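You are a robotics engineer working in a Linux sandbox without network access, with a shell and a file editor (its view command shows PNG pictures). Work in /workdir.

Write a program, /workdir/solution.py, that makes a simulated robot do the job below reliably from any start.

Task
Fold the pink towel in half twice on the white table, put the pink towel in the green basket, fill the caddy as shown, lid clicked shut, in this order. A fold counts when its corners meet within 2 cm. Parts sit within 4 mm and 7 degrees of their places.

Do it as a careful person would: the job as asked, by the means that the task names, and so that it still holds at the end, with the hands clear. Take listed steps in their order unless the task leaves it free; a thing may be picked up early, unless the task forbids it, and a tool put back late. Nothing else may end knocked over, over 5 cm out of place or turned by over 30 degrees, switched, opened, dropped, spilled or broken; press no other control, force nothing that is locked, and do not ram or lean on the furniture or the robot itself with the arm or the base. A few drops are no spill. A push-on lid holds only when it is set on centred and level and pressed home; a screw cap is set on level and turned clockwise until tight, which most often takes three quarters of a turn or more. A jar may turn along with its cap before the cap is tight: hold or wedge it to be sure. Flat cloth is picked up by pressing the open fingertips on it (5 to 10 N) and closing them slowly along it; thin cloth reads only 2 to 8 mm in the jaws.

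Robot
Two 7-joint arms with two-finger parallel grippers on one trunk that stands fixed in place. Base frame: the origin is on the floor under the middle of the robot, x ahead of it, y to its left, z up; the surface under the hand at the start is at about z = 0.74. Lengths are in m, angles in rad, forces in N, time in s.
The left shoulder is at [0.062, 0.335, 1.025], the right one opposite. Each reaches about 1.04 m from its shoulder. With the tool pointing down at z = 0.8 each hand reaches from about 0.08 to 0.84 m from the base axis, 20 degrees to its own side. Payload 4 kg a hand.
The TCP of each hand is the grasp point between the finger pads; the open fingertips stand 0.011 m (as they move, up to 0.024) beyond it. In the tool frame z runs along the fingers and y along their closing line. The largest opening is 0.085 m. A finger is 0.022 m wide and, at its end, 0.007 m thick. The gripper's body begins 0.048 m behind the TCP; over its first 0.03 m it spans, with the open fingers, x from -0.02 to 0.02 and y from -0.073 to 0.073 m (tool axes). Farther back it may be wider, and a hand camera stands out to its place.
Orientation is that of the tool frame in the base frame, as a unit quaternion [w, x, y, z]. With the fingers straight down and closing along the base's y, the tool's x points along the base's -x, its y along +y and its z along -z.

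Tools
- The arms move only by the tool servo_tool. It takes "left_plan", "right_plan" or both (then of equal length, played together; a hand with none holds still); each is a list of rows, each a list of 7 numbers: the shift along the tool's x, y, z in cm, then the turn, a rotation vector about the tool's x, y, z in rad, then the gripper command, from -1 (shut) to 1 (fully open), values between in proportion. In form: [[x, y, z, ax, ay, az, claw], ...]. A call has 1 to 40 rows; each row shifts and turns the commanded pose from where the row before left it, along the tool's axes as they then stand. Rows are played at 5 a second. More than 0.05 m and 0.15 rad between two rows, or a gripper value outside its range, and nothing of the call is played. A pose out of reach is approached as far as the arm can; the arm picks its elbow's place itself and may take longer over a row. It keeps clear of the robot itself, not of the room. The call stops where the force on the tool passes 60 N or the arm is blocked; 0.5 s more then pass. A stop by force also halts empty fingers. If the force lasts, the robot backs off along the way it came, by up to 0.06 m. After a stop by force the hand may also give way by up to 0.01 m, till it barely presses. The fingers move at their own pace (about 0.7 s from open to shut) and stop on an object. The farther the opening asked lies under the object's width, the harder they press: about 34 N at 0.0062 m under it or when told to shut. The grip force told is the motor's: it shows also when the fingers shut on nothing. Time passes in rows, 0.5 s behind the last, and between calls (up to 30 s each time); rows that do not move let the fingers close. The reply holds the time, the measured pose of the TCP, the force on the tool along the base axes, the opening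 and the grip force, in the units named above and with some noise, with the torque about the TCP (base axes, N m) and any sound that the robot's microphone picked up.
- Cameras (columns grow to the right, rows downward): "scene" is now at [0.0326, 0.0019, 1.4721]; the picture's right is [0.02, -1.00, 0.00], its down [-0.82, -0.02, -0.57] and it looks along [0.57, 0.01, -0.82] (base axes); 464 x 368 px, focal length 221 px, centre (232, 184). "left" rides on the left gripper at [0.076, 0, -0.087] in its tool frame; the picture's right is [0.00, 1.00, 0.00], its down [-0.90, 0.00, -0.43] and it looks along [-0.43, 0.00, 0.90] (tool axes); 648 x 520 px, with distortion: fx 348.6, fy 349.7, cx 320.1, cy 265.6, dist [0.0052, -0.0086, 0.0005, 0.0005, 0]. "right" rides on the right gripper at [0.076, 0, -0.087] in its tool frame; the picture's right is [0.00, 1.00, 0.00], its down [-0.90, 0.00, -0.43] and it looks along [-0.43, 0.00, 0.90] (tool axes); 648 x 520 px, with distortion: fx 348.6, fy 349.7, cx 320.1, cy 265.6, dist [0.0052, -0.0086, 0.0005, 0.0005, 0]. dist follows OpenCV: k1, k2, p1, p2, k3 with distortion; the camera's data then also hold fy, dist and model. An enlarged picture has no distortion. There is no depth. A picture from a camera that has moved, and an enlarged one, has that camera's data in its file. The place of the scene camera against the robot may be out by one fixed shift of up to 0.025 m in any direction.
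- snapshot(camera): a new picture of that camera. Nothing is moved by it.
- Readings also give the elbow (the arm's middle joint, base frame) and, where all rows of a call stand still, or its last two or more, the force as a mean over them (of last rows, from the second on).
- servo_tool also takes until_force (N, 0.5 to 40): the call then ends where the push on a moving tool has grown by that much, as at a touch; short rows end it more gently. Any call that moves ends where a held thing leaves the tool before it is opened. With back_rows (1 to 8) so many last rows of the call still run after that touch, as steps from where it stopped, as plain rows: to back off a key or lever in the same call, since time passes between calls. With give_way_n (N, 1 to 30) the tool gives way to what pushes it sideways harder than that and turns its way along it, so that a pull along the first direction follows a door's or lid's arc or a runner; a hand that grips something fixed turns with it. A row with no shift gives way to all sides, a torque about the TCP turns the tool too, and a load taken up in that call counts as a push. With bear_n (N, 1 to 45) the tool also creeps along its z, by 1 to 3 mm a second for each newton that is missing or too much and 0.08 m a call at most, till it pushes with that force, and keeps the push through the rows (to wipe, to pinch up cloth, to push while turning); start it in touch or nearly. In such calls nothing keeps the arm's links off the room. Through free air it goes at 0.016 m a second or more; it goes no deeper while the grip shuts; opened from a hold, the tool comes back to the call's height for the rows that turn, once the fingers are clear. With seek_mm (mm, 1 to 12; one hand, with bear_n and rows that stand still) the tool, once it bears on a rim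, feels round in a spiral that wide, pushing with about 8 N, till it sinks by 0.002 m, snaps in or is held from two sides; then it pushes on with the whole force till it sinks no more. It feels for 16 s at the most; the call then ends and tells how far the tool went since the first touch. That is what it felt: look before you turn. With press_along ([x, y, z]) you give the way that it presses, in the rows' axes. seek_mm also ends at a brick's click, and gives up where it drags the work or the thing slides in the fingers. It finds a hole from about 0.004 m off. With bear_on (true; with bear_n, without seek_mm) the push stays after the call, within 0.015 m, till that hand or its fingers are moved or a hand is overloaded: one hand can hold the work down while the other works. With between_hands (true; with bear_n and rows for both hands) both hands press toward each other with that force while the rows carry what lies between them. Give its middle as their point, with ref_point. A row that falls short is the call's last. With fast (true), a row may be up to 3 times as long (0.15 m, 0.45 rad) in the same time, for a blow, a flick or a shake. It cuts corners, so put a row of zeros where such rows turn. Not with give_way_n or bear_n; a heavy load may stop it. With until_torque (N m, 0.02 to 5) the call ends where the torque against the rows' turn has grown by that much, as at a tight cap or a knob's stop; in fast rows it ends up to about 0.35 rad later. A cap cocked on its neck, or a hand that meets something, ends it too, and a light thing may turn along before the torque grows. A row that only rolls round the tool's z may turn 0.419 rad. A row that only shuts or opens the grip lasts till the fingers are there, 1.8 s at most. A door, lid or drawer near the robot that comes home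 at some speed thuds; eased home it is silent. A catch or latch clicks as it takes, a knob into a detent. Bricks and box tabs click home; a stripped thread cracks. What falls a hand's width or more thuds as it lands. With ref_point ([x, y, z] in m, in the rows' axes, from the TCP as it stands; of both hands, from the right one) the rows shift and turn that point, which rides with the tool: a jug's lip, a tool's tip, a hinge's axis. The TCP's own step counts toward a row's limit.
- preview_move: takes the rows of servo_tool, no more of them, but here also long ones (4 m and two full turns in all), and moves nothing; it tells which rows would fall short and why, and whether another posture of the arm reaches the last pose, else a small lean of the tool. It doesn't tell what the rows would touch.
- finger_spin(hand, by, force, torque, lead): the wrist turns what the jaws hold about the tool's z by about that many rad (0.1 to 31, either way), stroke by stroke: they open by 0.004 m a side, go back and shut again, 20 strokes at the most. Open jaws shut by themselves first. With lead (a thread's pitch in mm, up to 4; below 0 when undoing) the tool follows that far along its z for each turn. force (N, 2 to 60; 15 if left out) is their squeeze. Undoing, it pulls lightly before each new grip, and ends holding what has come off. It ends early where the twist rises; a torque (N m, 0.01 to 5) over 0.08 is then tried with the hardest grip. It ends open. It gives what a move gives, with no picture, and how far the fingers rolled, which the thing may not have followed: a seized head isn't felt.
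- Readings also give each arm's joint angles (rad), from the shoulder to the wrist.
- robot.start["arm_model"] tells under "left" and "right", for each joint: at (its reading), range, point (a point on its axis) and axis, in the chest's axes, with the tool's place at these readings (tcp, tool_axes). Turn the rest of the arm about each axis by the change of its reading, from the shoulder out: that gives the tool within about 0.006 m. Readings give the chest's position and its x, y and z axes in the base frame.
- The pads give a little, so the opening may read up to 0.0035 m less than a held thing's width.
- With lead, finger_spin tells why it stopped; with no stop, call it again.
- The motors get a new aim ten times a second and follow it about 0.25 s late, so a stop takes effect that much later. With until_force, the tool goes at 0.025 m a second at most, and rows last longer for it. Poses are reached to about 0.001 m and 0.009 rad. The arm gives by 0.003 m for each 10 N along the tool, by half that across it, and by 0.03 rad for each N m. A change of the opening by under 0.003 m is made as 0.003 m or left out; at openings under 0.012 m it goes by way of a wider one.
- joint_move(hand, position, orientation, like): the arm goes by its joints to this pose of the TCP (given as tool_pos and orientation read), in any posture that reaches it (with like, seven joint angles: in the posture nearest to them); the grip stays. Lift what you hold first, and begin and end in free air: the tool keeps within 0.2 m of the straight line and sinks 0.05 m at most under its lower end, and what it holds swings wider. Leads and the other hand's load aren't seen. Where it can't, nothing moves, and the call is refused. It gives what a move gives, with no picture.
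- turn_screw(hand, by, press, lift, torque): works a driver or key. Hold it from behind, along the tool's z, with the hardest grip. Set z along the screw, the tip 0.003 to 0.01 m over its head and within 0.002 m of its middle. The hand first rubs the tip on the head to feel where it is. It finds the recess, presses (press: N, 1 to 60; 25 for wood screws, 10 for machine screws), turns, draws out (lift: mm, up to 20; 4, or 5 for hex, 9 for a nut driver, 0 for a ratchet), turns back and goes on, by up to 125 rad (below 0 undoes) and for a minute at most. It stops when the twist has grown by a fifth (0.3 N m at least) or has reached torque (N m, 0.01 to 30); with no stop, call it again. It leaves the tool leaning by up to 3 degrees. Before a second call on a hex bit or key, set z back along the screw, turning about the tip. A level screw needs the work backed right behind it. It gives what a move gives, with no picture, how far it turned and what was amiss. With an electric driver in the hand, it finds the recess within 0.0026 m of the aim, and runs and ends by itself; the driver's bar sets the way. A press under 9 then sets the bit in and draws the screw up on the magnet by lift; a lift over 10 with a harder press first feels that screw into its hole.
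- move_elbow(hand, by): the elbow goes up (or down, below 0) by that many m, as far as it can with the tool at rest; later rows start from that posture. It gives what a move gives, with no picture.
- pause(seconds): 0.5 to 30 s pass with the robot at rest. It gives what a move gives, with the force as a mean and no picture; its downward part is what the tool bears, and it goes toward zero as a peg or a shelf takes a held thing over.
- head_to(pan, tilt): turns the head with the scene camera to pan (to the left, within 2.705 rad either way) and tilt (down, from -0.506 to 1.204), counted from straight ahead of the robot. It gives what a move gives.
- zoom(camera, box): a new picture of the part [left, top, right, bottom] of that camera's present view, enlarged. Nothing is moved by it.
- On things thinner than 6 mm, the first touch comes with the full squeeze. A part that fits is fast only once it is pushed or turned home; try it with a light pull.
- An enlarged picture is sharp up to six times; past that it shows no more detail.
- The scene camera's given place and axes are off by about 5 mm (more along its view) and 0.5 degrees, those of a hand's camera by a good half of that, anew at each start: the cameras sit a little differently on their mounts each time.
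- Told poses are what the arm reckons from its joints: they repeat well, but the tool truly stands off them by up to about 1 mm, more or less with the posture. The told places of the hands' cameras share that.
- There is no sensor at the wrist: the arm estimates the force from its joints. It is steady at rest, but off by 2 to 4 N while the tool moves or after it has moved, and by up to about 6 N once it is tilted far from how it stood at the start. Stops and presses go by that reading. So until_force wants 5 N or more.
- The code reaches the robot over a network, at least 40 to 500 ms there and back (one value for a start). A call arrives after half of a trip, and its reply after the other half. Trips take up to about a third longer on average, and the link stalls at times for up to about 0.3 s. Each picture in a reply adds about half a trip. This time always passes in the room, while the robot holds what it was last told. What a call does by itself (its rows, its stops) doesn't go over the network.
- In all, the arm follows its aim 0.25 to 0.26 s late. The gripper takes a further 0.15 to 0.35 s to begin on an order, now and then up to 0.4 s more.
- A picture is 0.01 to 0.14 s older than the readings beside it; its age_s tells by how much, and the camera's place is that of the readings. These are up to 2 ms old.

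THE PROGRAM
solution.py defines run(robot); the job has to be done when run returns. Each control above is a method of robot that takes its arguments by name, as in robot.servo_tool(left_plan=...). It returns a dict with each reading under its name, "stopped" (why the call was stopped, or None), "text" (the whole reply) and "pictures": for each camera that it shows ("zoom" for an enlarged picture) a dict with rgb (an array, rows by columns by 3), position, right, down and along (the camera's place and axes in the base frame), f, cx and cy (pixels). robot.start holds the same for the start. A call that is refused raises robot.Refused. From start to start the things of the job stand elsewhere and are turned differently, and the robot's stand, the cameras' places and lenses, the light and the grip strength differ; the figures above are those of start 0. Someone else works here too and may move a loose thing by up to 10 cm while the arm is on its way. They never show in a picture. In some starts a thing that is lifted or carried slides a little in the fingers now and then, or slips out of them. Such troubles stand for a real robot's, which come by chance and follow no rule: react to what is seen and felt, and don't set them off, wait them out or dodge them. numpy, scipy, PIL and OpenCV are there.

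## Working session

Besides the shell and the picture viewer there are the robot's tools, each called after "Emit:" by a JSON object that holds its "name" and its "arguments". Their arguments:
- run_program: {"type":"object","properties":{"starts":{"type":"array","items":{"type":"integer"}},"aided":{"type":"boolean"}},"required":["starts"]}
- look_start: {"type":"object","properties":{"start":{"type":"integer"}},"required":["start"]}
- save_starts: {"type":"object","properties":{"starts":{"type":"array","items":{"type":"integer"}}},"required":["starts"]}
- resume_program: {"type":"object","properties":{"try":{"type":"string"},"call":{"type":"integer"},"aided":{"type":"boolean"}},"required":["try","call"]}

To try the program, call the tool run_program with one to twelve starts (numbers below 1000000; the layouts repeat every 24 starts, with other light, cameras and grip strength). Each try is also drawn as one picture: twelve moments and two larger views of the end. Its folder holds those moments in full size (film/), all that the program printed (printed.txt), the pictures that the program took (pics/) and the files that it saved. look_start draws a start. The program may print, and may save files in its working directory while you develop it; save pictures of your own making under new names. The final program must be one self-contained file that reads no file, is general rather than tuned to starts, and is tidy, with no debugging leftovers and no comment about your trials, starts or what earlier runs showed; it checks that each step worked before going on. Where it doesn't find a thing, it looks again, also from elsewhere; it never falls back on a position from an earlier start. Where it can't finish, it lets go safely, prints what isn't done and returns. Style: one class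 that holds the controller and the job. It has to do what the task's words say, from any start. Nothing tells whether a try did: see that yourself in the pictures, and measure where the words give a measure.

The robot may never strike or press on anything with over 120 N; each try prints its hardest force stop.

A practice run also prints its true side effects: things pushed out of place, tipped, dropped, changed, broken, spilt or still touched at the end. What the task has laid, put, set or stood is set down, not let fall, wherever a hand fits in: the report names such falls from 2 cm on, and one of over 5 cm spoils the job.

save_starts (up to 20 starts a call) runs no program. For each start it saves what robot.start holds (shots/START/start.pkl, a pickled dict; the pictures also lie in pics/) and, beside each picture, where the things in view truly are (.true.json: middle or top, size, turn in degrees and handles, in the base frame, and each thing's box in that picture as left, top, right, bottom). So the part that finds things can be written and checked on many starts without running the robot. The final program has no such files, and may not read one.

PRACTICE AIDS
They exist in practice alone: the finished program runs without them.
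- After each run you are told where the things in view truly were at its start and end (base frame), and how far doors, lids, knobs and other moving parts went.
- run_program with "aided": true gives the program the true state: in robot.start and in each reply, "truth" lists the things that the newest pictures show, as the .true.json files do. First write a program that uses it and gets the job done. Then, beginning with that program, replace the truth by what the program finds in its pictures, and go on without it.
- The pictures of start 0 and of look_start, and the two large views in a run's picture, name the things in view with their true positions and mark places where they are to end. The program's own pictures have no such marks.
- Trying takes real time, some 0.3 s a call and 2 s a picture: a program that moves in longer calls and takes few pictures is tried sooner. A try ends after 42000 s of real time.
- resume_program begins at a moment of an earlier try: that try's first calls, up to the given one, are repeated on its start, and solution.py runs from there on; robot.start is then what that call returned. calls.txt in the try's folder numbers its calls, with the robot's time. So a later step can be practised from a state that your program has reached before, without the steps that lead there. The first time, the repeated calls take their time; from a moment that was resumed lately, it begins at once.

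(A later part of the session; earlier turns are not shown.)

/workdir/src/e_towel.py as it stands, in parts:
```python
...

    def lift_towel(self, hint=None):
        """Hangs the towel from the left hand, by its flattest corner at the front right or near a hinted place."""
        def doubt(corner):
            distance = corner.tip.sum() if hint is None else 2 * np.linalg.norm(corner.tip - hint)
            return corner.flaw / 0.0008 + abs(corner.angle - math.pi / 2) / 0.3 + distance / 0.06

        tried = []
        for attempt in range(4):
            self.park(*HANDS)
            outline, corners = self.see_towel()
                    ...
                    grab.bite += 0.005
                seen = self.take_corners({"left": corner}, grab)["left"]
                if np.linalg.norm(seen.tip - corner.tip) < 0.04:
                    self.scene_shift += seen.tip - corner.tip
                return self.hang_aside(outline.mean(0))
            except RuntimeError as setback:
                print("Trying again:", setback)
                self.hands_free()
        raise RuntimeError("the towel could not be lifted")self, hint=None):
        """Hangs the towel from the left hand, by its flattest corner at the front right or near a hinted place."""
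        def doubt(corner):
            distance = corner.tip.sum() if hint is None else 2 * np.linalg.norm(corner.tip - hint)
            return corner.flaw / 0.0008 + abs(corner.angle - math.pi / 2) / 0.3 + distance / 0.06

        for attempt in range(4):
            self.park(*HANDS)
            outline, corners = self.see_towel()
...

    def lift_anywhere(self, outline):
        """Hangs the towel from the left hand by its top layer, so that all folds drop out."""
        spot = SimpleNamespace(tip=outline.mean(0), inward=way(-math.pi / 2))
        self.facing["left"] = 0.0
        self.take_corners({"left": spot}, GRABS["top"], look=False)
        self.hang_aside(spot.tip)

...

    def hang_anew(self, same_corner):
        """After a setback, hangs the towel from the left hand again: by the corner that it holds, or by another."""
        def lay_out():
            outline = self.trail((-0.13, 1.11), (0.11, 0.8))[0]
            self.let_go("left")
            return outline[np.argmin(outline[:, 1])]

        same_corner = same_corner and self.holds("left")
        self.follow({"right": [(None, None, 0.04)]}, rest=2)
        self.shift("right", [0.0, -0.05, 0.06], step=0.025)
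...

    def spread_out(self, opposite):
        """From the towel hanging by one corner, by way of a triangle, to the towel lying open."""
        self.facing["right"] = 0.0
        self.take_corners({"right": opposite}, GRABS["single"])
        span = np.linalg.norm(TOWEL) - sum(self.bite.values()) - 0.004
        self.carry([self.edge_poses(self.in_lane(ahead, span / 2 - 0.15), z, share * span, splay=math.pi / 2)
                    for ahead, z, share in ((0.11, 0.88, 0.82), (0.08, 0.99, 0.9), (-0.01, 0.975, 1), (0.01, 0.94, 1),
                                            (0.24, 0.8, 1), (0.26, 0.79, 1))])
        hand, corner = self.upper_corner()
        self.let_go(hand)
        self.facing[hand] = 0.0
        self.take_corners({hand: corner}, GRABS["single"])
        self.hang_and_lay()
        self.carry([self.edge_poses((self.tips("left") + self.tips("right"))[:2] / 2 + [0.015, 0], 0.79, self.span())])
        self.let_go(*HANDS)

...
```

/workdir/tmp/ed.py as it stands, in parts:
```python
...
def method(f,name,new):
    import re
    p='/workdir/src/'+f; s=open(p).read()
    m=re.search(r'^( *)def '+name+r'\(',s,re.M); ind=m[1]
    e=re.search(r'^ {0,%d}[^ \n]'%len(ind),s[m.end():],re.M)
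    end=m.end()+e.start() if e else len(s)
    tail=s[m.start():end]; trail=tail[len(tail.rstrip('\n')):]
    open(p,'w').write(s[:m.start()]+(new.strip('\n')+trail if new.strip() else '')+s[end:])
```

```bash
cd /workdir && python3 - <<'E'
import re
p='tmp/ed.py'; s=open(p).read()
s=s.replace("""    e=re.search(r'^ {0,%d}[^ \\n]'%len(ind),s[m.end():],re.M)
    end=m.end()+e.start() if e else len(s)""","""    o=s.index('\\n',m.end())+1
    e=re.search(r'^ {0,%d}[^ \\n]'%len(ind),s[o:],re.M)
    end=o+e.start() if e else len(s)""")
open(p,'w').write(s)
p='src/e_towel.py'; s=open(p).read()
a=s.index('self, hint=None):\n        """Hangs the towel from the left hand, by its flattest', s.index('could not be lifted'))
b=s.index('    def lift_anywhere')
s=s[:a]+'\n\n'+s[b:]
a=s.index('self, same_corner):\n        """After a setback, hangs the towel from the left hand again: by what')
b=s.index('    def spread_out')
s=s[:a]+'\n\n'+s[b:]
open(p,'w').write(s)
E
cat tmp/ed.py; cat dev/build.sh; dev/build.sh dev/h8.py; python3 -m py_compile solution.py && echo ok; python3 -m pyflakes solution.py 2>&1 | head; cat dev/h8.py; cat dev/dbg.py
```

```text
def sub(f,a,b,n=1):
    p='/workdir/src/'+f if '/' not in f else f; s=open(p).read()
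    assert s.count(a)>=1,(f,a)
    assert n!=1 or s.count(a)==1,(f,a,s.count(a))
    open(p,'w').write(s.replace(a,b))
def method(f,name,new):
    import re
    p='/workdir/src/'+f; s=open(p).read()
    m=re.search(r'^( *)def '+name+r'\(',s,re.M); ind=m[1]
    o=s.index('\n',m.end())+1
    e=re.search(r'^ {0,%d}[^ \n]'%len(ind),s[o:],re.M)
    end=o+e.start() if e else len(s)
    tail=s[m.start():end]; trail=tail[len(tail.rstrip('\n')):]
    open(p,'w').write(s[:m.start()]+(new.strip('\n')+trail if new.strip() else '')+s[end:])
#!/bin/bash
cd /workdir; if [ $# -gt 0 ]; then (cat src/[a-y]*_*.py dev/dbg.py; echo "TAG='$(date +%s)'"; cat "$@") > solution.py; else cat src/*.py > solution.py; fi; python3 -m py_compile solution.py
ok
python3.13: No module named pyflakes
def K(s): return np.array(s.known['pink towel']['own_corners'])
def name_corners(s):
    c=K(s); o=np.argsort(-c[:,1]); l=sorted(o[:2],key=lambda i:c[i,2]); r=sorted(o[2:],key=lambda i:c[i,2])
    s.ids=[l[0],l[1],r[1],r[0]]
def spread(c): return max(math.dist(a[:2],b[:2]) for a in c for b in c)
def report(s,tag):
    c=K(s)[s.ids]; s.log('##',tag,[int(i) for i in s.ids],'A',c[0],'D C B',*[((x-c[0])*1000).round() for x in c[1:]],'spread %.0f'%(1000*spread(c)))
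    return c
def nudge(s,hand,spot,by,yaw,width=0.036,force=6):
    P=lambda xy,z,o:s.reaching(hand,at(xy,z),yaw,opening=o)
    s.follow({hand:[P(spot,0.83,width),P(spot,0.795,width)]})
    s.follow({hand:[P(spot,0.742,width)]},step=0.004,until_force=force)
    z=s.tips(hand)[2]
    s.gather([hand],width); s.log('pinched z',z,'gap',s.gap(hand))
    s.follow({hand:[P(spot+[0,-0.005],z+0.03,0.),P(spot+by+[0,-0.004],z+0.03,0.),P(spot+by,z+0.018,0.)]},step=0.01)
    s.follow({hand:[P(spot+by,z+0.018,width*0.5),P(spot+by,z+0.02,width+0.01)]},rest=2)
    s.follow({hand:[P(spot+by,z+0.07,width+0.01)]},step=0.02)
def views(s,tag):
    s.park(*HANDS); s.overview(K(s)[s.ids][0][:2]+[0.05,-0.04],0.12)
    t=K(s)[s.ids][0][:2]
    s.look('left',at(t+[0.015,-0.015],0.755),0.21,math.pi/2,0.0)
    s.follow({'left':[s.reaching('left',at(t+[0.0,0.1],0.81),math.pi/2,opening=FULL_OPENING)]}); s.picture('left')
    return report(s,tag)
def run(robot):
    s=Dev(robot); s.log('layout',s.layout)
    n=[0,0]; again=s.hang_anew; second=s.second_fold; put=s.put_in_basket
    def limited(*a):
        n[0]+=1
        if s.state['time']>950: raise SystemError('enough')
        return again(*a)
    def second2():
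        s.park(*HANDS); s.overview(s.lane.middle-[0.04,0],0.17); name_corners(s); report(s,'fold1')
        second(); c=views(s,'fold2'); n[1]+=1
        for i in range(2):
            if not 0.015<spread(c)<0.06: break
            by=c[:2,:2].mean(0)-c[2:,:2].mean(0)+[-0.003,0.002]
            s.log('## by',by*1000); nudge(s,'left',c[3,:2]+[0.026,-0.02],by,math.pi/2); c=views(s,'nudged')
        if s.state['time']<650: raise RuntimeError('next sample')
    def put2(shape):
        put(shape); s.look('left',at(s.basket[0]+[-0.05,0.04],0.76),0.25,math.pi/2,0.0); s.park('left'); s.overview(s.basket[0],0.17); report(s,'basket'); raise SystemError('done')
    s.hang_anew=limited; s.put_in_basket=put2; s.second_fold=second2
    guarded(s,s.work)


import os, time, pickle, sys, traceback
LAYOUTS=np.array([[0.473, 0.22, 0.521, -0.319], [0.479, 0.34, 0.529, -0.356], [0.424, 0.423, 0.453, -0.273], [0.515, 0.506, 0.549, -0.132], [0.473, 0.264, 0.532, -0.273], [0.392, 0.378, 0.427, -0.282], [0.507, 0.388, 0.559, -0.274], [0.416, 0.31, 0.47, -0.32], [0.522, 0.251, 0.573, -0.357], [0.505, 0.333, 0.561, -0.355], [0.456, 0.418, 0.503, -0.248], [0.463, 0.36, 0.52, -0.316], [0.409, 0.326, 0.462, -0.325], [0.516, 0.428, 0.586, -0.244], [0.489, 0.419, 0.509, -0.261], [0.416, 0.336, 0.494, -0.355], [0.527, 0.295, 0.544, -0.336], [0.41, 0.602, 0.479, -0.041], [0.526, 0.603, 0.554, 0.016], [0.451, 0.39, 0.517, -0.307], [0.462, 0.342, 0.523, -0.31], [0.527, 0.315, 0.56, -0.353], [0.53, 0.296, 0.573, -0.362], [0.386, 0.478, 0.422, -0.144]])

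NAMES={'dish':'blue soap dish','soap':'yellow soap','lid':'soap dish lid','mug':'red tooth mug','tube':'toothpaste tube','comb':'wooden comb','brush':'orange toothbrush','caddy':'wash caddy'}
HT={'dish':.0195,'soap':.027,'lid':.023,'mug':.088,'tube':.124,'comb':.15,'brush':.178,'caddy':.036}
def fmt(v):
    if isinstance(v,SimpleNamespace): return '<'+' '.join(k+'='+fmt(x) for k,x in vars(v).items() if k in('tip','angle','flaw','inward','space','neighbour'))+'>'
    if isinstance(v,dict): return '{'+' '.join('%s:%s'%(k,fmt(x)) for k,x in list(v.items())[:4])+'}' if 'rgb' not in v else 'pic'
    if isinstance(v,(list,tuple)): return '('+' '.join(fmt(x) for x in v[:5])+')'
    if isinstance(v,np.ndarray): return '['+' '.join('%.4g'%round(x,4) for x in v.ravel())+']' if v.size<=6 else 'A'
    if isinstance(v,float): return '%.4g'%v
    return 'f' if callable(v) else str(v)
class Dev(Job):
    def __init__(s,robot):
        s.t0=time.time(); s.calls=0; s.logf=open('log.txt','w'); s.depth=0; s.known={}; s.state=dict(robot.start)
        if 'scene' not in robot.start.get('pictures',{}): robot.start['pictures']=robot.snapshot(camera='scene')['pictures']; s.calls=1
        super().__init__(robot); s.note(robot.start)
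        for h in HANDS:
            if s.state[h+'_opening']<0.083: s.opening[h]=0. if s.state[h+'_gripper_force']>3 else s.state[h+'_opening']
        try:
            v=[*s.known['green basket']['centre'][:2],*s.known['grey toiletries tray']['centre'][:2]]; s.layout=int(np.argmin(np.linalg.norm(LAYOUTS-v,axis=1)))
        except KeyError: s.layout=-1
    def note(s,r):
        for t in r.get('truth') or []:
            if 'centre' in t: s.known[t['name']]={**t,'call':s.calls}
    def log(s,*a):
        print('[%d %.0fs r%.0f]'%(s.calls,s.state['time'],time.time()-s.t0),' '*s.depth,*[fmt(x) for x in a],file=s.logf,flush=True)
    def T(s,key):
        t=s.known.get(NAMES.get(key,key)); return t if t and t['call']>=s.calls-1 else None
    def err(s,key,pose):
        t=s.T(key)
        if t is None or pose is None: return 'n/a'
        c=placed(pose,[0,-0.0025*(key=='brush'),HT[key]/2])
        return 'err%s yaw%.0f tilt%.1f/%d'%(fmt(((c-t['centre'])*1000).round(1)),math.degrees(wrap(heading(pose[1][:,0])-math.radians(t['yaw']),math.pi)),math.degrees(math.acos(min(pose[1][2,2],1))),t['tilt'])
    def call(s,name,**k):
        s.calls+=1; r=super().call(name,**k); s.note(r)
        if name in ('snapshot','zoom'):
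            f=sys._getframe(1)
            while f.f_code.co_name in('picture','look','overview','wrapped','<listcomp>','<dictcomp>','see_towel'): f=f.f_back
            p=r['pictures']['zoom' if name=='zoom' else k['camera']]; os.makedirs('my',exist_ok=True); n='my/%03d_%s'%(s.calls,f.f_code.co_name)
            cv2.imwrite(n+'.png',p['rgb'][:,:,::-1]); pickle.dump(({a:v for a,v in p.items() if a!='rgb'},r.get('truth'),{h:s.pose(h) for h in HANDS},k['camera']),open(n+'.pkl','wb'))
            t=s.T('pink towel')
            if t and not s.filled and s.caddy is None and t['call']==s.calls: s.log('TOWEL',' '.join(fmt(np.array(c)) for c in t['own_corners']),'open',t.get('lies_open'),'top',t.get('top_z'),'SPREAD',max(math.dist(a[:2],b[:2]) for a in t['own_corners'] for b in t['own_corners']))
        else:
            with open('moves.pkl','ab') as f: pickle.dump((s.calls,name,k,None,{a:b for a,b in r.items() if a not in ('pictures','truth')}),f)
        extra=[l for l in r['text'].split('\n') if not l.startswith(('left_','right_','chest','head','time','taken','left joints allow','right joints allow','stops so far','hardest press')) and 'cx and cy' not in l]
        if extra: s.log('>',name,' | '.join(e[:110] for e in extra))
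        return r
    def snap(s,tag=None):
        if s.lane is not None: s.overview(s.lane.middle,0.3)
def traced(name,after=None):
    f=getattr(Job,name)
    def wrapped(s,*a,**k):
        if not after: s.log(name,*[x for x in a if not isinstance(x,tuple)])
        s.depth+=1
        try: r=f(s,*a,**k)
        except Exception as e: s.depth-=1; s.log('!!',name,repr(e)); raise
        s.depth-=1
        if after: s.log(name,*after(s,r,*a,**k))
        return r
    setattr(Dev,name,wrapped)
for n in 'survey clear_lane set_aside move_caddy pick insert press_lid fill lift_towel lift_anywhere hang_anew spread_out hang_and_lay first_fold second_fold put_in_basket slide_basket hands_free let_go'.split(): traced(n)
traced('find_basket',lambda s,r,*a:(s.basket,s.T('green basket') and s.T('green basket')['centre']))
traced('mark_lane',lambda s,r:(s.lane.left,s.lane.right,s.lane.front,s.lane.middle))
traced('find_parts',lambda s,r,*a:('missing',r,'; '.join(k+' '+s.err(k,p) for k,p in s.loose.items())))
traced('seen',lambda s,r,key,*a:(key,s.err(key,r)))
traced('best_grip',lambda s,r,key:(key,r))
traced('close_in',lambda s,r,key,a:(key,a,'->',r,s.tips('right')))
traced('still_there',lambda s,r,key,p,b:(key,r,s.err(key,p)))
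traced('measure_caddy',lambda s,r:(s.err('caddy',s.caddy),s.mount['right']*1000))
traced('in_hand',lambda s,r,key,h:(key,'held',r[0][0],'same' if r[0] is h else '','gap',s.gap('right'),s.err(key,composed(s.pose('right'),r[0])),'| caddy',s.err('caddy',s.caddy),'| foot',composed(s.pose('right'),r[0])[0][2]-TABLE_Z))
traced('check_seat',lambda s,r,key,b:(key,s.err(key,seated(PARTS[key],s.caddy))))
traced('take_corners',lambda s,r,c,*a,**k:(r,'gaps',[s.gap(h) for h in c],[s.tips(h) for h in c]))
traced('seen_anew',lambda s,r,h,c,z:(h,c.tip,'->',r))
traced('gather',lambda s,r,hands,w:([s.gap(h) for h in hands],[s.tips(h) for h in hands]))
traced('carry',lambda s,r,w,*a:([s.gap(h) for h in w[0]],[s.tips(h) for h in w[0]]))
traced('near_corners',lambda s,r:(r,))
traced('trail',lambda s,r,*a:(r[1][:3],))
traced('upper_corner',lambda s,r:(r,))
traced('folded_shape',lambda s,r,*a:([c.tip for c in r.values()],))
def guarded(s,f):
    try: f()
    except Exception as e: s.log('END',traceback.format_exc()); print('END',repr(e))
```

```bash
cd /workdir && cat src/a_head.py src/b2_things.py src/b4_cloth.py src/c_motion.py
```

```text
"""Folds the pink towel twice, puts it into the green basket and fills the wash caddy."""
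import itertools
import math
import re
from types import SimpleNamespace

import cv2
import numpy as np
from scipy import ndimage, optimize
from scipy.spatial.transform import Rotation

HANDS = ("left", "right")
OTHER = {"left": "right", "right": "left"}
SIDE = {"left": 1.0, "right": -1.0}
UP = np.array([0.0, 0.0, 1.0])

# The robot.
FULL_OPENING = 0.085
WRIST_TO_TCP = 0.3095
UPPER_ARM = 0.4208
FOREARM = 0.3143
WRIST_SPAN = (0.25, 0.715)
WRIST_BEND = 1.98
WRIST_ROLL = 2.85
CAMERA_PLACE = np.array([0.076, 0.0, -0.087])
TRAVEL_Z = 0.99


def unit(v):
    v = np.asarray(v, float)
    return v / max(np.linalg.norm(v), 1e-12)


def wrap(angle, period=2 * math.pi):
    return (angle + period / 2) % period - period / 2


def heading(v):
    return math.atan2(v[1], v[0])


def way(angle):
    return np.array([math.cos(angle), math.sin(angle)])


def across(v):
    return np.array([-v[1], v[0]])


def at(xy, z):
    return np.array([xy[0], xy[1], z], float)


def turn(vector):
    return Rotation.from_rotvec(vector).as_matrix()


def turn_vector(matrix):
    return Rotation.from_matrix(matrix).as_rotvec()


def tool_axes(yaw, lean=(0.0, 0.0)):
    """A downward tool whose camera stands out towards yaw; lean swings the fingers that way (rad)."""
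    return turn([lean[1], -lean[0], 0]) @ turn([0, 0, yaw]) @ np.diag([1.0, -1.0, -1.0])


def yaw_and_lean(axes):
    lean = unit(axes[:2, 2]) * math.acos(np.clip(-axes[2, 2], -1, 1))
    return heading((turn([-lean[1], lean[0], 0]) @ axes)[:, 0]), lean


def claw(opening):
    return float(np.clip(2 * opening / FULL_OPENING - 1, -1, 1))


def loft(rings):
    """Points round a convex body, from rings of (height, half length, half width, corner radius)."""
    angles = np.radians([quarter + step for quarter in (0, 90, 180, 270) for step in (0, 15, 30, 45, 60, 75, 90)])
    signs = np.repeat([[1, 1], [-1, 1], [-1, -1], [1, -1]], 7, axis=0)
    return np.vstack([np.column_stack([signs * [x - r, y - r] + r * np.column_stack([np.cos(angles), np.sin(angles)]),
                                       np.full(len(angles), z)]) for z, x, y, r in rings])


def rounded_box(x, y, height, r):
    edge = [(0, r), (0.3 * r, 0.3 * r), (r, 0)]
    return loft([(z, x - inset, y - inset, r - inset) for rise, inset in edge for z in (rise, height - rise)])


def skin(thing):
    """Points close together all round a thing."""
    return np.vstack([np.linspace(piece, np.roll(piece, -1, 0), 12).reshape(-1, 3) for piece in thing.pieces])


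def caddy_edges():
    """The edges of the caddy's top: points, the way from the top over the edge, and whether a hole lies there."""
    found = []
    for middle, half, hole in (((0, 0), CADDY[:2] / 2, 0), (PARTS["dish"].place, (0.0435, 0.0292), 0),
                               (PARTS["comb"].place, (0.0152, 0.0042), 1)):
        for side in (np.array([1, 0]), np.array([0, 1]), np.array([-1, 0]), np.array([0, -1])):
            length = abs(across(side) @ half) - 0.002
            for s in np.linspace(-length, length, int(length / (0.0015 if hole else 0.003)) + 1):
                found.append([*(middle + side * half + s * across(side)), CADDY[2], *(-side if hole else side), hole])
    for key, radius in (("mug", 0.0266), ("tube", 0.0162), ("brush", 0.0081)):
        for angle in np.linspace(0, 2 * math.pi, 14 + int(700 * radius), endpoint=False):
            found.append([*(PARTS[key].place + radius * way(angle)), CADDY[2], *-way(angle), 1])
    found = np.array(found)
    return found[:, :3], np.column_stack([found[:, 3:5], np.zeros(len(found))]), found[:, 5] > 0


# Colours: the range of hue (degrees) and of saturation.
COLOURS = {"blue": (205, 226, 0.50, 2), "light blue": (172, 217, 0.17, 0.52), "yellow": (38, 66, 0.24, 2),
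           "red": (-8, 10, 0.38, 2), "green": (95, 175, 0.22, 2), "brown": (7, 30, 0.22, 0.66),
           "orange": (14, 46, 0.36, 2), "pink": (-42, -7, 0.2, 0.7), "mint": (92, 178, 0.125, 2)}

# The parts in the leaflet's order, each in its own frame with the origin under its foot. pieces: convex bodies;
# core: points inside its coloured portion; cover: the share of its outline that has its colour; turns: the turns that
# leave it the same (0: all); place: where it goes in the caddy's frame; rim and seat: the heights over the table at
# which its foot goes in and comes to rest; grip: the height of the fingertips over its foot, and its width there;
# facing: the camera's heading against it; nestle: the side of its hole against which it is stood, if it can't stand.
PARTS = {
    "dish": SimpleNamespace(
        name="soap dish", colour="blue", cover=1.0, turns=2, place=np.array([-0.0717, 0.0]),
        rim=0.036, seat=0.030, grip=0.0085, width=0.056, facing=0.0, nestle=0,
        pieces=[np.vstack([rounded_box(0.0422, 0.0277, 0.0135, 0.003), loft([(0.0195, 0.0394, 0.0249, 0.001)])])],
        core=[(x, y, 0.012) for x in (-0.036, -0.012, 0.012, 0.036) for y in (-0.022, 0, 0.022)]),
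    "soap": SimpleNamespace(
        name="soap", colour="yellow", cover=1.0, turns=2, place=np.array([-0.0717, 0.0]),
        rim=0.0495, seat=0.034, grip=0.0165, width=0.04, facing=0.0, nestle=0,
        pieces=[rounded_box(0.034, 0.02, 0.027, 0.006)],
        core=[(x, y, 0.018) for x in (-0.029, 0, 0.029) for y in (-0.016, 0, 0.016)]),
    "lid": SimpleNamespace(
        name="lid", colour="light blue", cover=1.0, turns=2, place=np.array([-0.0717, 0.0]),
        rim=0.0495, seat=0.044, grip=0.005, width=0.056, facing=0.0, nestle=0,
        pieces=[rounded_box(0.0425, 0.028, 0.023, 0.0035)],
        core=[(x, y, 0.018) for x in (-0.037, -0.012, 0.012, 0.037) for y in (-0.023, 0, 0.023)]),
    "mug": SimpleNamespace(
        name="mug", colour="red", cover=1.0, turns=0, place=np.array([0.0092, 0.0]),
        rim=0.036, seat=0.006, grip=0.055, width=0.056, facing=0.0, nestle=0,
        pieces=[loft([(z, r, r, r) for z, r in ((0, 0.022), (0.003, 0.0245), (0.088, 0.0285))])],
        core=[(*(0.021 * way(k * math.pi / 3)), z) for k in range(6) for z in (0.012, 0.078)]),
    "tube": SimpleNamespace(
        name="toothpaste", colour="mint", cover=0.36, turns=2, place=np.array([0.0642, 0.0]),
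        rim=0.036, seat=0.006, grip=0.092, width=0.011, facing=0.0, nestle=0,
        pieces=[loft([(0, 0.0135, 0.0118, 0.011), (0.002, 0.015, 0.0132, 0.0125), (0.022, 0.015, 0.0132, 0.0125),
                      (0.043, 0.016, 0.0122, 0.0122), (0.061, 0.0175, 0.0104, 0.0104), (0.124, 0.0225, 0.001, 0.001)])],
        core=[(*(0.011 * way(k * math.pi / 2)), z) for k in range(4) for z in (0.008, 0.052)]
        + [(x, 0, 0.121) for x in (-0.018, -0.006, 0.006, 0.018)]),
    "comb": SimpleNamespace(
        name="comb", colour="brown", cover=0.8, turns=1, place=np.array([0.103, 0.020]),
        rim=0.036, seat=0.006, grip=0.117, width=0.006, facing=math.pi, nestle=1,
        pieces=[rounded_box(0.014, 0.003, 0.15, 0.002)],
        core=[(x, 0, z) for x in (-0.01, 0, 0.01) for z in (0.045, 0.08, 0.11, 0.143)]),
    "brush": SimpleNamespace(
        name="toothbrush", colour="orange", cover=0.9, turns=1, place=np.array([0.1033, -0.018]),
        rim=0.036, seat=0.006, grip=0.146, width=0.011, facing=math.pi / 2, nestle=-1,
        pieces=[loft([(z, r, r, r) for z, r in ((0, 0.004), (0.004, 0.0065), (0.092, 0.0065), (0.126, 0.0028))]),
                loft([(z, 0.0028, 0.0028, 0.0028) for z in (0.126, 0.151)]),
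                rounded_box(0.0054, 0.0028, 0.027, 0.002) + [0, 0, 0.151]],
        core=[(0, 0, z) for z in (0.05, 0.065, 0.08, 0.095, 0.11, 0.13, 0.145)]),
}
THINGS = {**PARTS, "caddy": SimpleNamespace(name="caddy", turns=2, grip=0.008, width=0.078, facing=0.0,
                                            pieces=[rounded_box(0.124, 0.039, 0.036, 0.001)])}
TABLE_Z = 0.74
TRAY_Z = 0.744
TRAY = np.array([0.24, 0.30])
DISH_ON_TRAY = np.array([-0.054, -0.095])
RIM_Z = 0.78
CLOTH_Z = 0.744
TOWEL = np.array([0.34, 0.255])
CADDY = np.array([0.248, 0.078, 0.036])
CADDY_EDGES = caddy_edges()

# Ways to take a corner of the towel: how far from its tip, with what opening, how deep and how leant the fingers
# come down, and the height at which its outline lies.
GRABS = {
    "first": SimpleNamespace(bite=0.02, width=0.045, depth=0.7405, level=CLOTH_Z, leans={"left": 0.0}),
    "top": SimpleNamespace(bite=0.0, width=0.036, depth=0.744, level=CLOTH_Z, leans={"left": 0.0}),
    "single": SimpleNamespace(bite=0.016, width=0.058, depth=0.738, level=CLOTH_Z, leans={"left": 0.15, "right": 0.15}),
    "double": SimpleNamespace(bite=0.019, width=0.068, depth=0.738, level=0.747, leans={"left": 0.0, "right": 0.3}),
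    "stack": SimpleNamespace(bite=0.024, width=0.08, depth=0.738, level=0.752, leans={"left": 0.15}),
}
LANE_MARGINS = (0.042, 0.022)
HELD_GAP = 0.0013
FOLD_INSET = 0.015
FOLD_SKEW = 0.01
UNROLLED_LENGTH = 0.093


def patches(picture, colour, middle, half, z, cell=0.001):
    """The outlines of a colour's patches on a level, largest first, each with whether its points are true edges."""
    grid = lattice(middle, half, cell)
    mask = cv2.GaussianBlur(laid_out(picture, tint(picture, colour), grid, z), (0, 0), 0.001 / cell) > 0.5
    seen = cv2.erode(np.uint8(laid_out(picture, picture["open"], grid, z) > 0.99), np.ones((5, 5)), borderValue=0)
    disc = cv2.getStructuringElement(cv2.MORPH_ELLIPSE, (int(0.004 / cell) | 1,) * 2)
    mask = cv2.morphologyEx(cv2.morphologyEx(np.uint8(mask), cv2.MORPH_CLOSE, disc), cv2.MORPH_OPEN, disc)
    rings = sorted(cv2.findContours(mask, cv2.RETR_EXTERNAL, cv2.CHAIN_APPROX_NONE)[0], key=cv2.contourArea, reverse=True)
    return [(grid[ring[:, 0, 1], ring[:, 0, 0]], seen[ring[:, 0, 1], ring[:, 0, 0]] > 0)
            for ring in rings if cv2.contourArea(ring) * cell ** 2 > 0.001]


def area(outline):
    return cv2.contourArea(np.float32(outline))


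def bounding_box(outline):
    """The middle of the smallest rectangle round an outline, its size along about x and about y, and its yaw."""
    corners = cv2.boxPoints(cv2.minAreaRect(np.float32(outline * 1000))) / 1000
    yaw = wrap(heading(corners[1] - corners[0]), math.pi / 2)
    return corners.mean(0).astype(float), np.ptp(corners @ turn([0, 0, yaw])[:2, :2], axis=0), yaw


def corners_of(outline, seen, arm=0.036):
    """An outline's outer corners: the tip, the way inward, the angle, and how far its sides are from straight."""
    run = np.concatenate([[0], np.cumsum(np.linalg.norm(np.diff(outline[::3], axis=0), axis=1))])
    along = np.arange(0, run[-1], 0.002)
    points = np.column_stack([np.interp(along, run, values) for values in outline[::3].T])
    seen = np.interp(along, run, seen[::3]) > 0.99
    count = int(arm / 0.002)
    before, after = np.roll(points, count, 0) - points, np.roll(points, -count, 0) - points
    sense = np.sign(cv2.contourArea(np.float32(points), True))
    angles = np.arctan2(sense * (after[:, 0] * before[:, 1] - after[:, 1] * before[:, 0]),
                        np.sum(before * after, 1)) % (2 * math.pi)
    found = []
    for i in np.flatnonzero((angles <= ndimage.minimum_filter1d(angles, count | 1, mode="wrap")) & (angles < 2.4)):
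        if not seen[(i + np.arange(-count * 2 // 3, count * 2 // 3)) % len(points)].all():
            continue
        sides = [points[(i + k * np.arange(3, count + 1)) % len(points)] for k in (-1, 1)]
        middles = [side.mean(0) for side in sides]
        ways = [np.linalg.svd(side - middle)[2][0] for side, middle in zip(sides, middles)]
        ways = [line * np.sign(line @ (middle - points[i])) for line, middle in zip(ways, middles)]
        tip = middles[0] + ways[0] * np.linalg.lstsq(np.column_stack([ways[0], -ways[1]]), middles[1] - middles[0],
                                                     rcond=None)[0][0]
        blunt = np.linalg.norm(tip - points[i])
        found.append(SimpleNamespace(
            tip=points[i] + unit(tip - points[i]) * min(blunt, 0.004), inward=unit(ways[0] + ways[1]),
            angle=math.acos(np.clip(ways[0] @ ways[1], -1, 1)),
            flaw=max(np.std((side - middle) @ across(line)) for side, middle, line in zip(sides, middles, ways))
            + 0.2 * max(blunt - 0.004, 0)))
    return found


def towel_in(picture, middle, half, z=CLOTH_Z):
    """The towel's outline near a place and its corners."""
    found = patches(picture, "pink", middle, half, z)
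    found = [patch for patch in found if area(patch[0]) > 0.2 * area(found[0][0])]
    return (found[0][0] if found else None), [corner for patch in found for corner in corners_of(*patch)]


def strayed(corner, corners, reach, otherwise):
    """How far from where it was expected a corner lies among those that were seen."""
    return min((other.tip - corner.tip for other in corners if other.inward @ corner.inward > 0.9
                and math.dist(other.tip, corner.tip) < reach), key=np.linalg.norm, default=otherwise)


def crease(picture, start, end):
    """How plainly a line shows on the cloth between two places, as the edge of an upper layer does."""
    side = across(unit(end - start))
    strip = np.linspace(start, end, 30)[:, None] + np.arange(-0.02, 0.02, 0.001)[:, None] * side
    light = laid_out(picture, np.log(picture["smooth"].mean(2) + 20), strip, CLOTH_Z + 0.005)
    cloth = ndimage.minimum_filter1d(laid_out(picture, tint(picture, "pink"), strip, CLOTH_Z + 0.005), 7) > 0.5
    return np.median(np.max(cloth * ndimage.gaussian_filter(light, (1, 1.2), order=(0, 2)), 1))
def columns(points):
    """Points, thinned out, with those that lie under them."""
    points = np.unique(np.round(points / 0.002), axis=0) * 0.002
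    points = points[np.append(np.diff(points[:, :2], axis=0).any(1), True)]
    return np.vstack([points - drop * UP for drop in np.arange(0, points[:, 2].max() - TABLE_Z, 0.015)])


def room(place, axes, opening, points):
    """How far the gripper in a pose, with its camera and wrist, is from points."""
    x, y, z = ((points - place) @ axes).T
    inner, tip = opening / 2, fingertip(opening)
    tiers = [(-0.0115, 0.0115, inner + 0.0145, tip), (-0.014, 0.014, inner + 0.03, tip - 0.04),
             (-0.02, 0.02, inner + 0.04, -0.048), (-0.04, 0.1, 0.04, -0.07), (-0.07, 0.09, 0.05, -0.12)]
    return min(np.maximum.reduce([back - x, x - front, np.abs(y) - side, z - end]).min()
               for back, front, side, end in tiers)


class Job:
    """The controller of both arms and the job that they do. A step that didn't work raises RuntimeError."""

    def __init__(self, robot):
        self.robot = robot
        self.state = dict(robot.start)
        self.opening = {hand: FULL_OPENING for hand in HANDS}
        self.shoulder = {hand: np.array([0.06, 0.33 * SIDE[hand], self.state["chest position"][2]]) for hand in HANDS}
        self.mount = {hand: np.zeros(6) for hand in HANDS}
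        self.scene = self.view = prepared(robot.start["pictures"]["scene"])
        self.scene_shift = np.zeros(2)
        self.basket = self.tray = self.caddy = self.lane = self.caddy_spot = None
        self.loose, self.filled, self.heard = {}, [], ""
        self.facing = {hand: 0.0 for hand in HANDS}
        self.bite = {hand: 0.0 for hand in HANDS}

    # ------------------------------------------------------------------ motion

    def call(self, name, **arguments):
        reply = getattr(self.robot, name)(**arguments)
        self.state.update(reply)
        self.heard += str(reply.get("heard", ""))
        return reply

    def pose(self, hand):
        w, x, y, z = self.state[hand + "_orientation"]
        return np.array(self.state[hand + "_tool_pos"]), Rotation.from_quat([x, y, z, w]).as_matrix()

    def gap(self, hand):
        return self.state[hand + "_opening"]

    def tips(self, hand):
        return placed(self.pose(hand), [0, 0, fingertip(self.gap(hand))])

    def posture(self, hand, place, axes):
        """The joint angles that come nearest to a pose with the elbow up, and how far it is out of reach."""
        wrist = place - WRIST_TO_TCP * axes[:, 2] - self.shoulder[hand]
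        span, outward = np.linalg.norm(wrist), unit(wrist[:2])
        bend = math.acos(np.clip((span ** 2 - UPPER_ARM ** 2 - FOREARM ** 2) / (2 * UPPER_ARM * FOREARM), -1, 1))
        lift = math.acos(wrist[2] / span) - math.atan2(FOREARM * math.sin(bend), UPPER_ARM + FOREARM * math.cos(bend))
        forearm = at(outward * math.sin(lift + bend), math.cos(lift + bend))
        yaw, lean = yaw_and_lean(axes)
        angles = [-SIDE[hand] * heading(wrist), lift, 0.0, bend, 0.0, math.pi - lift - bend - lean @ outward,
                  -SIDE[hand] * wrap(yaw - heading(wrist))]
        return angles, max(span - WRIST_SPAN[1], WRIST_SPAN[0] - span,
                           0.2 * (math.acos(forearm @ axes[:, 2]) - WRIST_BEND))

    def roll(self, hand, place, axes):
        """How far the last joint is from the middle of its range in a pose."""
        return -SIDE[hand] * self.posture(hand, place, axes)[0][6]

    def reaching(self, hand, tips, yaw, lean=(0.0, 0.0), opening=0.0, along=None):
        """A waypoint with the fingertips at a place, leant no more than the arm needs to get there."""
        along = unit((tips - self.shoulder[hand])[:2]) if along is None else along
        options = []
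        for extra in sorted(np.arange(-0.8, 0.81, 0.025), key=abs):
            axes = tool_axes(yaw, lean + extra * along)
            place = tips - fingertip(opening) * axes[:, 2]
            options.append((self.posture(hand, place, axes)[1], (place, axes, opening)))
            if options[-1][0] <= 0:
                break
        return min(options, key=lambda option: option[0])[1]

    def leg(self, hand, start, goal, roll):
        """Poses between two poses, as a function of 0..1, turning the way that the wrist allows."""
        (yaw0, lean0), (yaw1, lean1) = yaw_and_lean(start[1]), yaw_and_lean(goal[1])
        swing = wrap(yaw1 - yaw0)
        end_roll = roll + swing + wrap(self.roll(hand, *goal) - self.roll(hand, *start) - swing)
        if abs(end_roll) > math.pi and abs(swing) > 0.5:
            swing -= math.copysign(2 * math.pi, end_roll)
            end_roll = wrap(end_roll)

        def between(s):
            return (start[0] + s * (goal[0] - start[0]), tool_axes(yaw0 + s * swing, lean0 + s * (lean1 - lean0)))

        return between, math.hypot(swing, np.linalg.norm(lean1 - lean0)), end_roll

    def rows(self, paths, step):
        """Each hand's servo rows through its waypoints, the waypoint that each row is bound for, and the last places."""
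        plans, bound = {hand: [] for hand in paths}, []
        now = {hand: (*self.pose(hand), self.opening[hand]) for hand in paths}
        roll = {hand: -SIDE[hand] * self.state[hand + "_joint angles"][6] for hand in paths}
        for number, waypoints in enumerate(zip(*paths.values())):
            legs, count = {}, 1
            for hand, waypoint in zip(paths, waypoints):
                goal = [old if new is None else new for old, new in zip(now[hand], waypoint)]
                between, angle, roll[hand] = self.leg(hand, now[hand][:2], goal[:2], roll[hand])
                count = max(count, math.ceil(np.linalg.norm(goal[0] - now[hand][0]) / step), math.ceil(angle / 0.14))
                legs[hand] = between, now[hand][2], goal[2]
                now[hand] = goal
            bound += [number] * count
            for hand, (between, first, last) in legs.items():
                for i in range(count):
                    (place, axes), (next_place, next_axes) = between(i / count), between((i + 1) / count)
                    plans[hand].append([*(100 * axes.T @ (next_place - place)), *turn_vector(axes.T @ next_axes),
                                        claw(first + (last - first) * (i + 1) / count)])
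        return plans, bound, {hand: goal[0] for hand, goal in now.items()}

    def follow(self, paths, step=0.04, rest=0, resumes=6, **options):
        """Leads the hands through their waypoints (place, axes, opening; None keeps a value); tells of a stop.

        A stop for a thing that left the tool doesn't count while the fingers still have something between them.
        """
        plans, bound, ends = self.rows(paths, step)
        for plan in plans.values():
            plan += [[0.0] * 6 + plan[-1][6:]] * rest
        for first in range(0, len(bound) + rest, 40):
            part = {hand: np.array(plan[first:first + 40]).tolist() for hand, plan in plans.items()}
            reply = self.call("servo_tool", **{hand + "_plan": plan for hand, plan in part.items()}, **options)
            row = re.search(r"row (\d+)", reply["stopped"] or "")
            row = max(int(row[1]) - 1, 0) if row else -1
            for hand, plan in part.items():
                self.opening[hand] = (plan[min(row, len(plan) - 1)][6] + 1) / 2 * FULL_OPENING
            if reply["stopped"] or "out of reach" in reply["text"]:
                break
        if resumes and "left the tool" in (reply["stopped"] or "") and min(map(self.gap, paths)) > HELD_GAP:
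            number = bound[min(first + max(row, 0), len(bound) - 1)]
            return self.follow({hand: path[number:] for hand, path in paths.items()}, step, rest, resumes - 1, **options)
        short = any(np.linalg.norm(self.pose(hand)[0] - ends[hand]) > 0.025 for hand in paths)
        if "left" in paths:
            self.tuck_elbow("left")
        return reply["stopped"] or ("a hand fell short" if short else None)

    def tuck_elbow(self, hand):
        """Brings an elbow that has wandered outward back up."""
        wrist = placed(self.pose(hand), [0, 0, -WRIST_TO_TCP]) - self.shoulder[hand]
        elbow = np.array(self.state[hand + "_elbow"]) - self.shoulder[hand]
        if SIDE[hand] * elbow[:2] @ across(unit(wrist[:2])) > 0.04 and SIDE[hand] * elbow[1] > 0.01:
            self.call("move_elbow", hand=hand, by=0.05)

    def move(self, hand, place=None, axes=None, opening=None, **options):
        return self.follow({hand: [(place, axes, opening)]}, **options)

    def shift(self, hand, by, **options):
        return self.move(hand, self.pose(hand)[0] + by, **options)

    def rise(self, *hands):
        """Takes the hands straight up to the height at which they travel."""
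        if any(self.tips(hand)[2] < TRAVEL_Z - 0.02 for hand in hands):
            self.follow({hand: [self.reaching(hand, at(self.tips(hand), max(self.tips(hand)[2], TRAVEL_Z)),
                                              *yaw_and_lean(self.pose(hand)[1]), self.opening[hand])]
                         for hand in hands}, step=0.048)

    def swing(self, hand, place, axes, opening=None):
        """Takes an empty hand up and by its joints over a pose, which also puts its elbow up."""
        self.rise(hand)
        tips = place + fingertip(self.opening[hand]) * axes[:, 2]
        place, axes, _ = self.reaching(hand, at(tips, max(tips[2], TRAVEL_Z)), *yaw_and_lean(axes), self.opening[hand])
        x, y, z, w = Rotation.from_matrix(axes).as_quat()
        try:
            self.call("joint_move", hand=hand, position=place.tolist(), orientation=[float(v) for v in (w, x, y, z)],
                      like=[float(v) for v in self.posture(hand, place, axes)[0]])
        except self.robot.Refused:
            self.move(hand, place, axes)
        if opening is not None and abs(opening - self.opening[hand]) > 0.001:
            self.move(hand, opening=opening)

    def park(self, *hands):
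        """Takes empty hands out of the scene camera's view of the table's middle."""
        self.rise(*hands)
        for hand in hands:
            aside = -0.33 if hand == "right" else 0.3 if self.basket is None else np.clip(self.basket[0][1], 0.25, 0.5)
            if np.linalg.norm(self.pose(hand)[0] - [0.38, aside, 1.08]) > 0.02:
                self.swing(hand, np.array([0.38, aside, 1.08]), tool_axes(0))
```

```bash
cd /workdir && cat > tmp/names.py <<'E'
import ast,sys,builtins,re
s=open('/workdir/solution.py').read(); t=ast.parse(s)
defs=set(dir(builtins))
for n in ast.walk(t):
    if isinstance(n,(ast.FunctionDef,ast.ClassDef)): defs.add(n.name)
    elif isinstance(n,ast.Name) and isinstance(n.ctx,ast.Store): defs.add(n.id)
    elif isinstance(n,ast.arg): defs.add(n.arg)
    elif isinstance(n,ast.alias): defs.add((n.asname or n.name).split('.')[0])
    elif isinstance(n,ast.ExceptHandler) and n.name: defs.add(n.name)
used={n.id for n in ast.walk(t) if isinstance(n,ast.Name) and isinstance(n.ctx,ast.Load)}
print('undefined',used-defs)
meth={n.name for c in t.body if isinstance(c,ast.ClassDef) for n in c.body if isinstance(n,ast.FunctionDef)}
st={n.attr for n in ast.walk(t) if isinstance(n,ast.Attribute) and isinstance(n.ctx,ast.Store)}
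ld={n.attr for n in ast.walk(t) if isinstance(n,ast.Attribute) and isinstance(n.ctx,ast.Load) and isinstance(n.value,ast.Name) and n.value.id in('self','s')}
print('unknown attrs',ld-meth-st)
top={n.name for n in t.body if isinstance(n,ast.FunctionDef)}|{x.id for n in t.body if isinstance(n,ast.Assign) for x in n.targets if isinstance(x,ast.Name)}
print('unused',top-used-{'run'},meth-ld-{'__init__'})
E
python3 tmp/names.py; cat src/g_whole.py src/z_run.py
```

```text
undefined set()
unknown attrs set()
unused {'TAG', 'on_plane'} {'snap'}
    # ------------------------------------------------------------------ the whole job

    def hands_free(self):
        """Lowers whatever a hand still holds till it rests, lets go and takes the hands up."""
        for hand in HANDS:
            if self.holds(hand):
                self.shift(hand, (CLOTH_Z + 0.02 - self.tips(hand)[2]) * UP, step=0.005, until_force=8)
            if self.opening[hand] == 0:
                self.move(hand, opening=min(self.gap(hand) + 0.03, FULL_OPENING), rest=1)
        self.rise(*HANDS)

    def do_towel(self, todo):
        slid = self.clear_lane()
        try:
            shape = self.fold_towel()
            del todo[0]
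            self.put_in_basket(shape)
            del todo[0]
        finally:
            self.hands_free()
            if slid > 0.03:
                self.slide_basket(-slid)

    def work(self):
        todo = ["fold the towel", "put the towel in the basket"] + [f"set in the {part.name}" for part in PARTS.values()]
        try:
            self.survey()
            self.do_towel(todo)
            self.park("left")
            self.measure_caddy()
            self.find_parts(PARTS, self.tray[0][:2], (0.2, 0.26))
            for key in PARTS:
                self.fill(key)
                del todo[0]
        except (RuntimeError, self.robot.Refused) as failure:
            print(f"Stopped, because {failure}. Not done: {', '.join(todo)}.")
        self.hands_free()
def run(robot):
    Job(robot).work()
```

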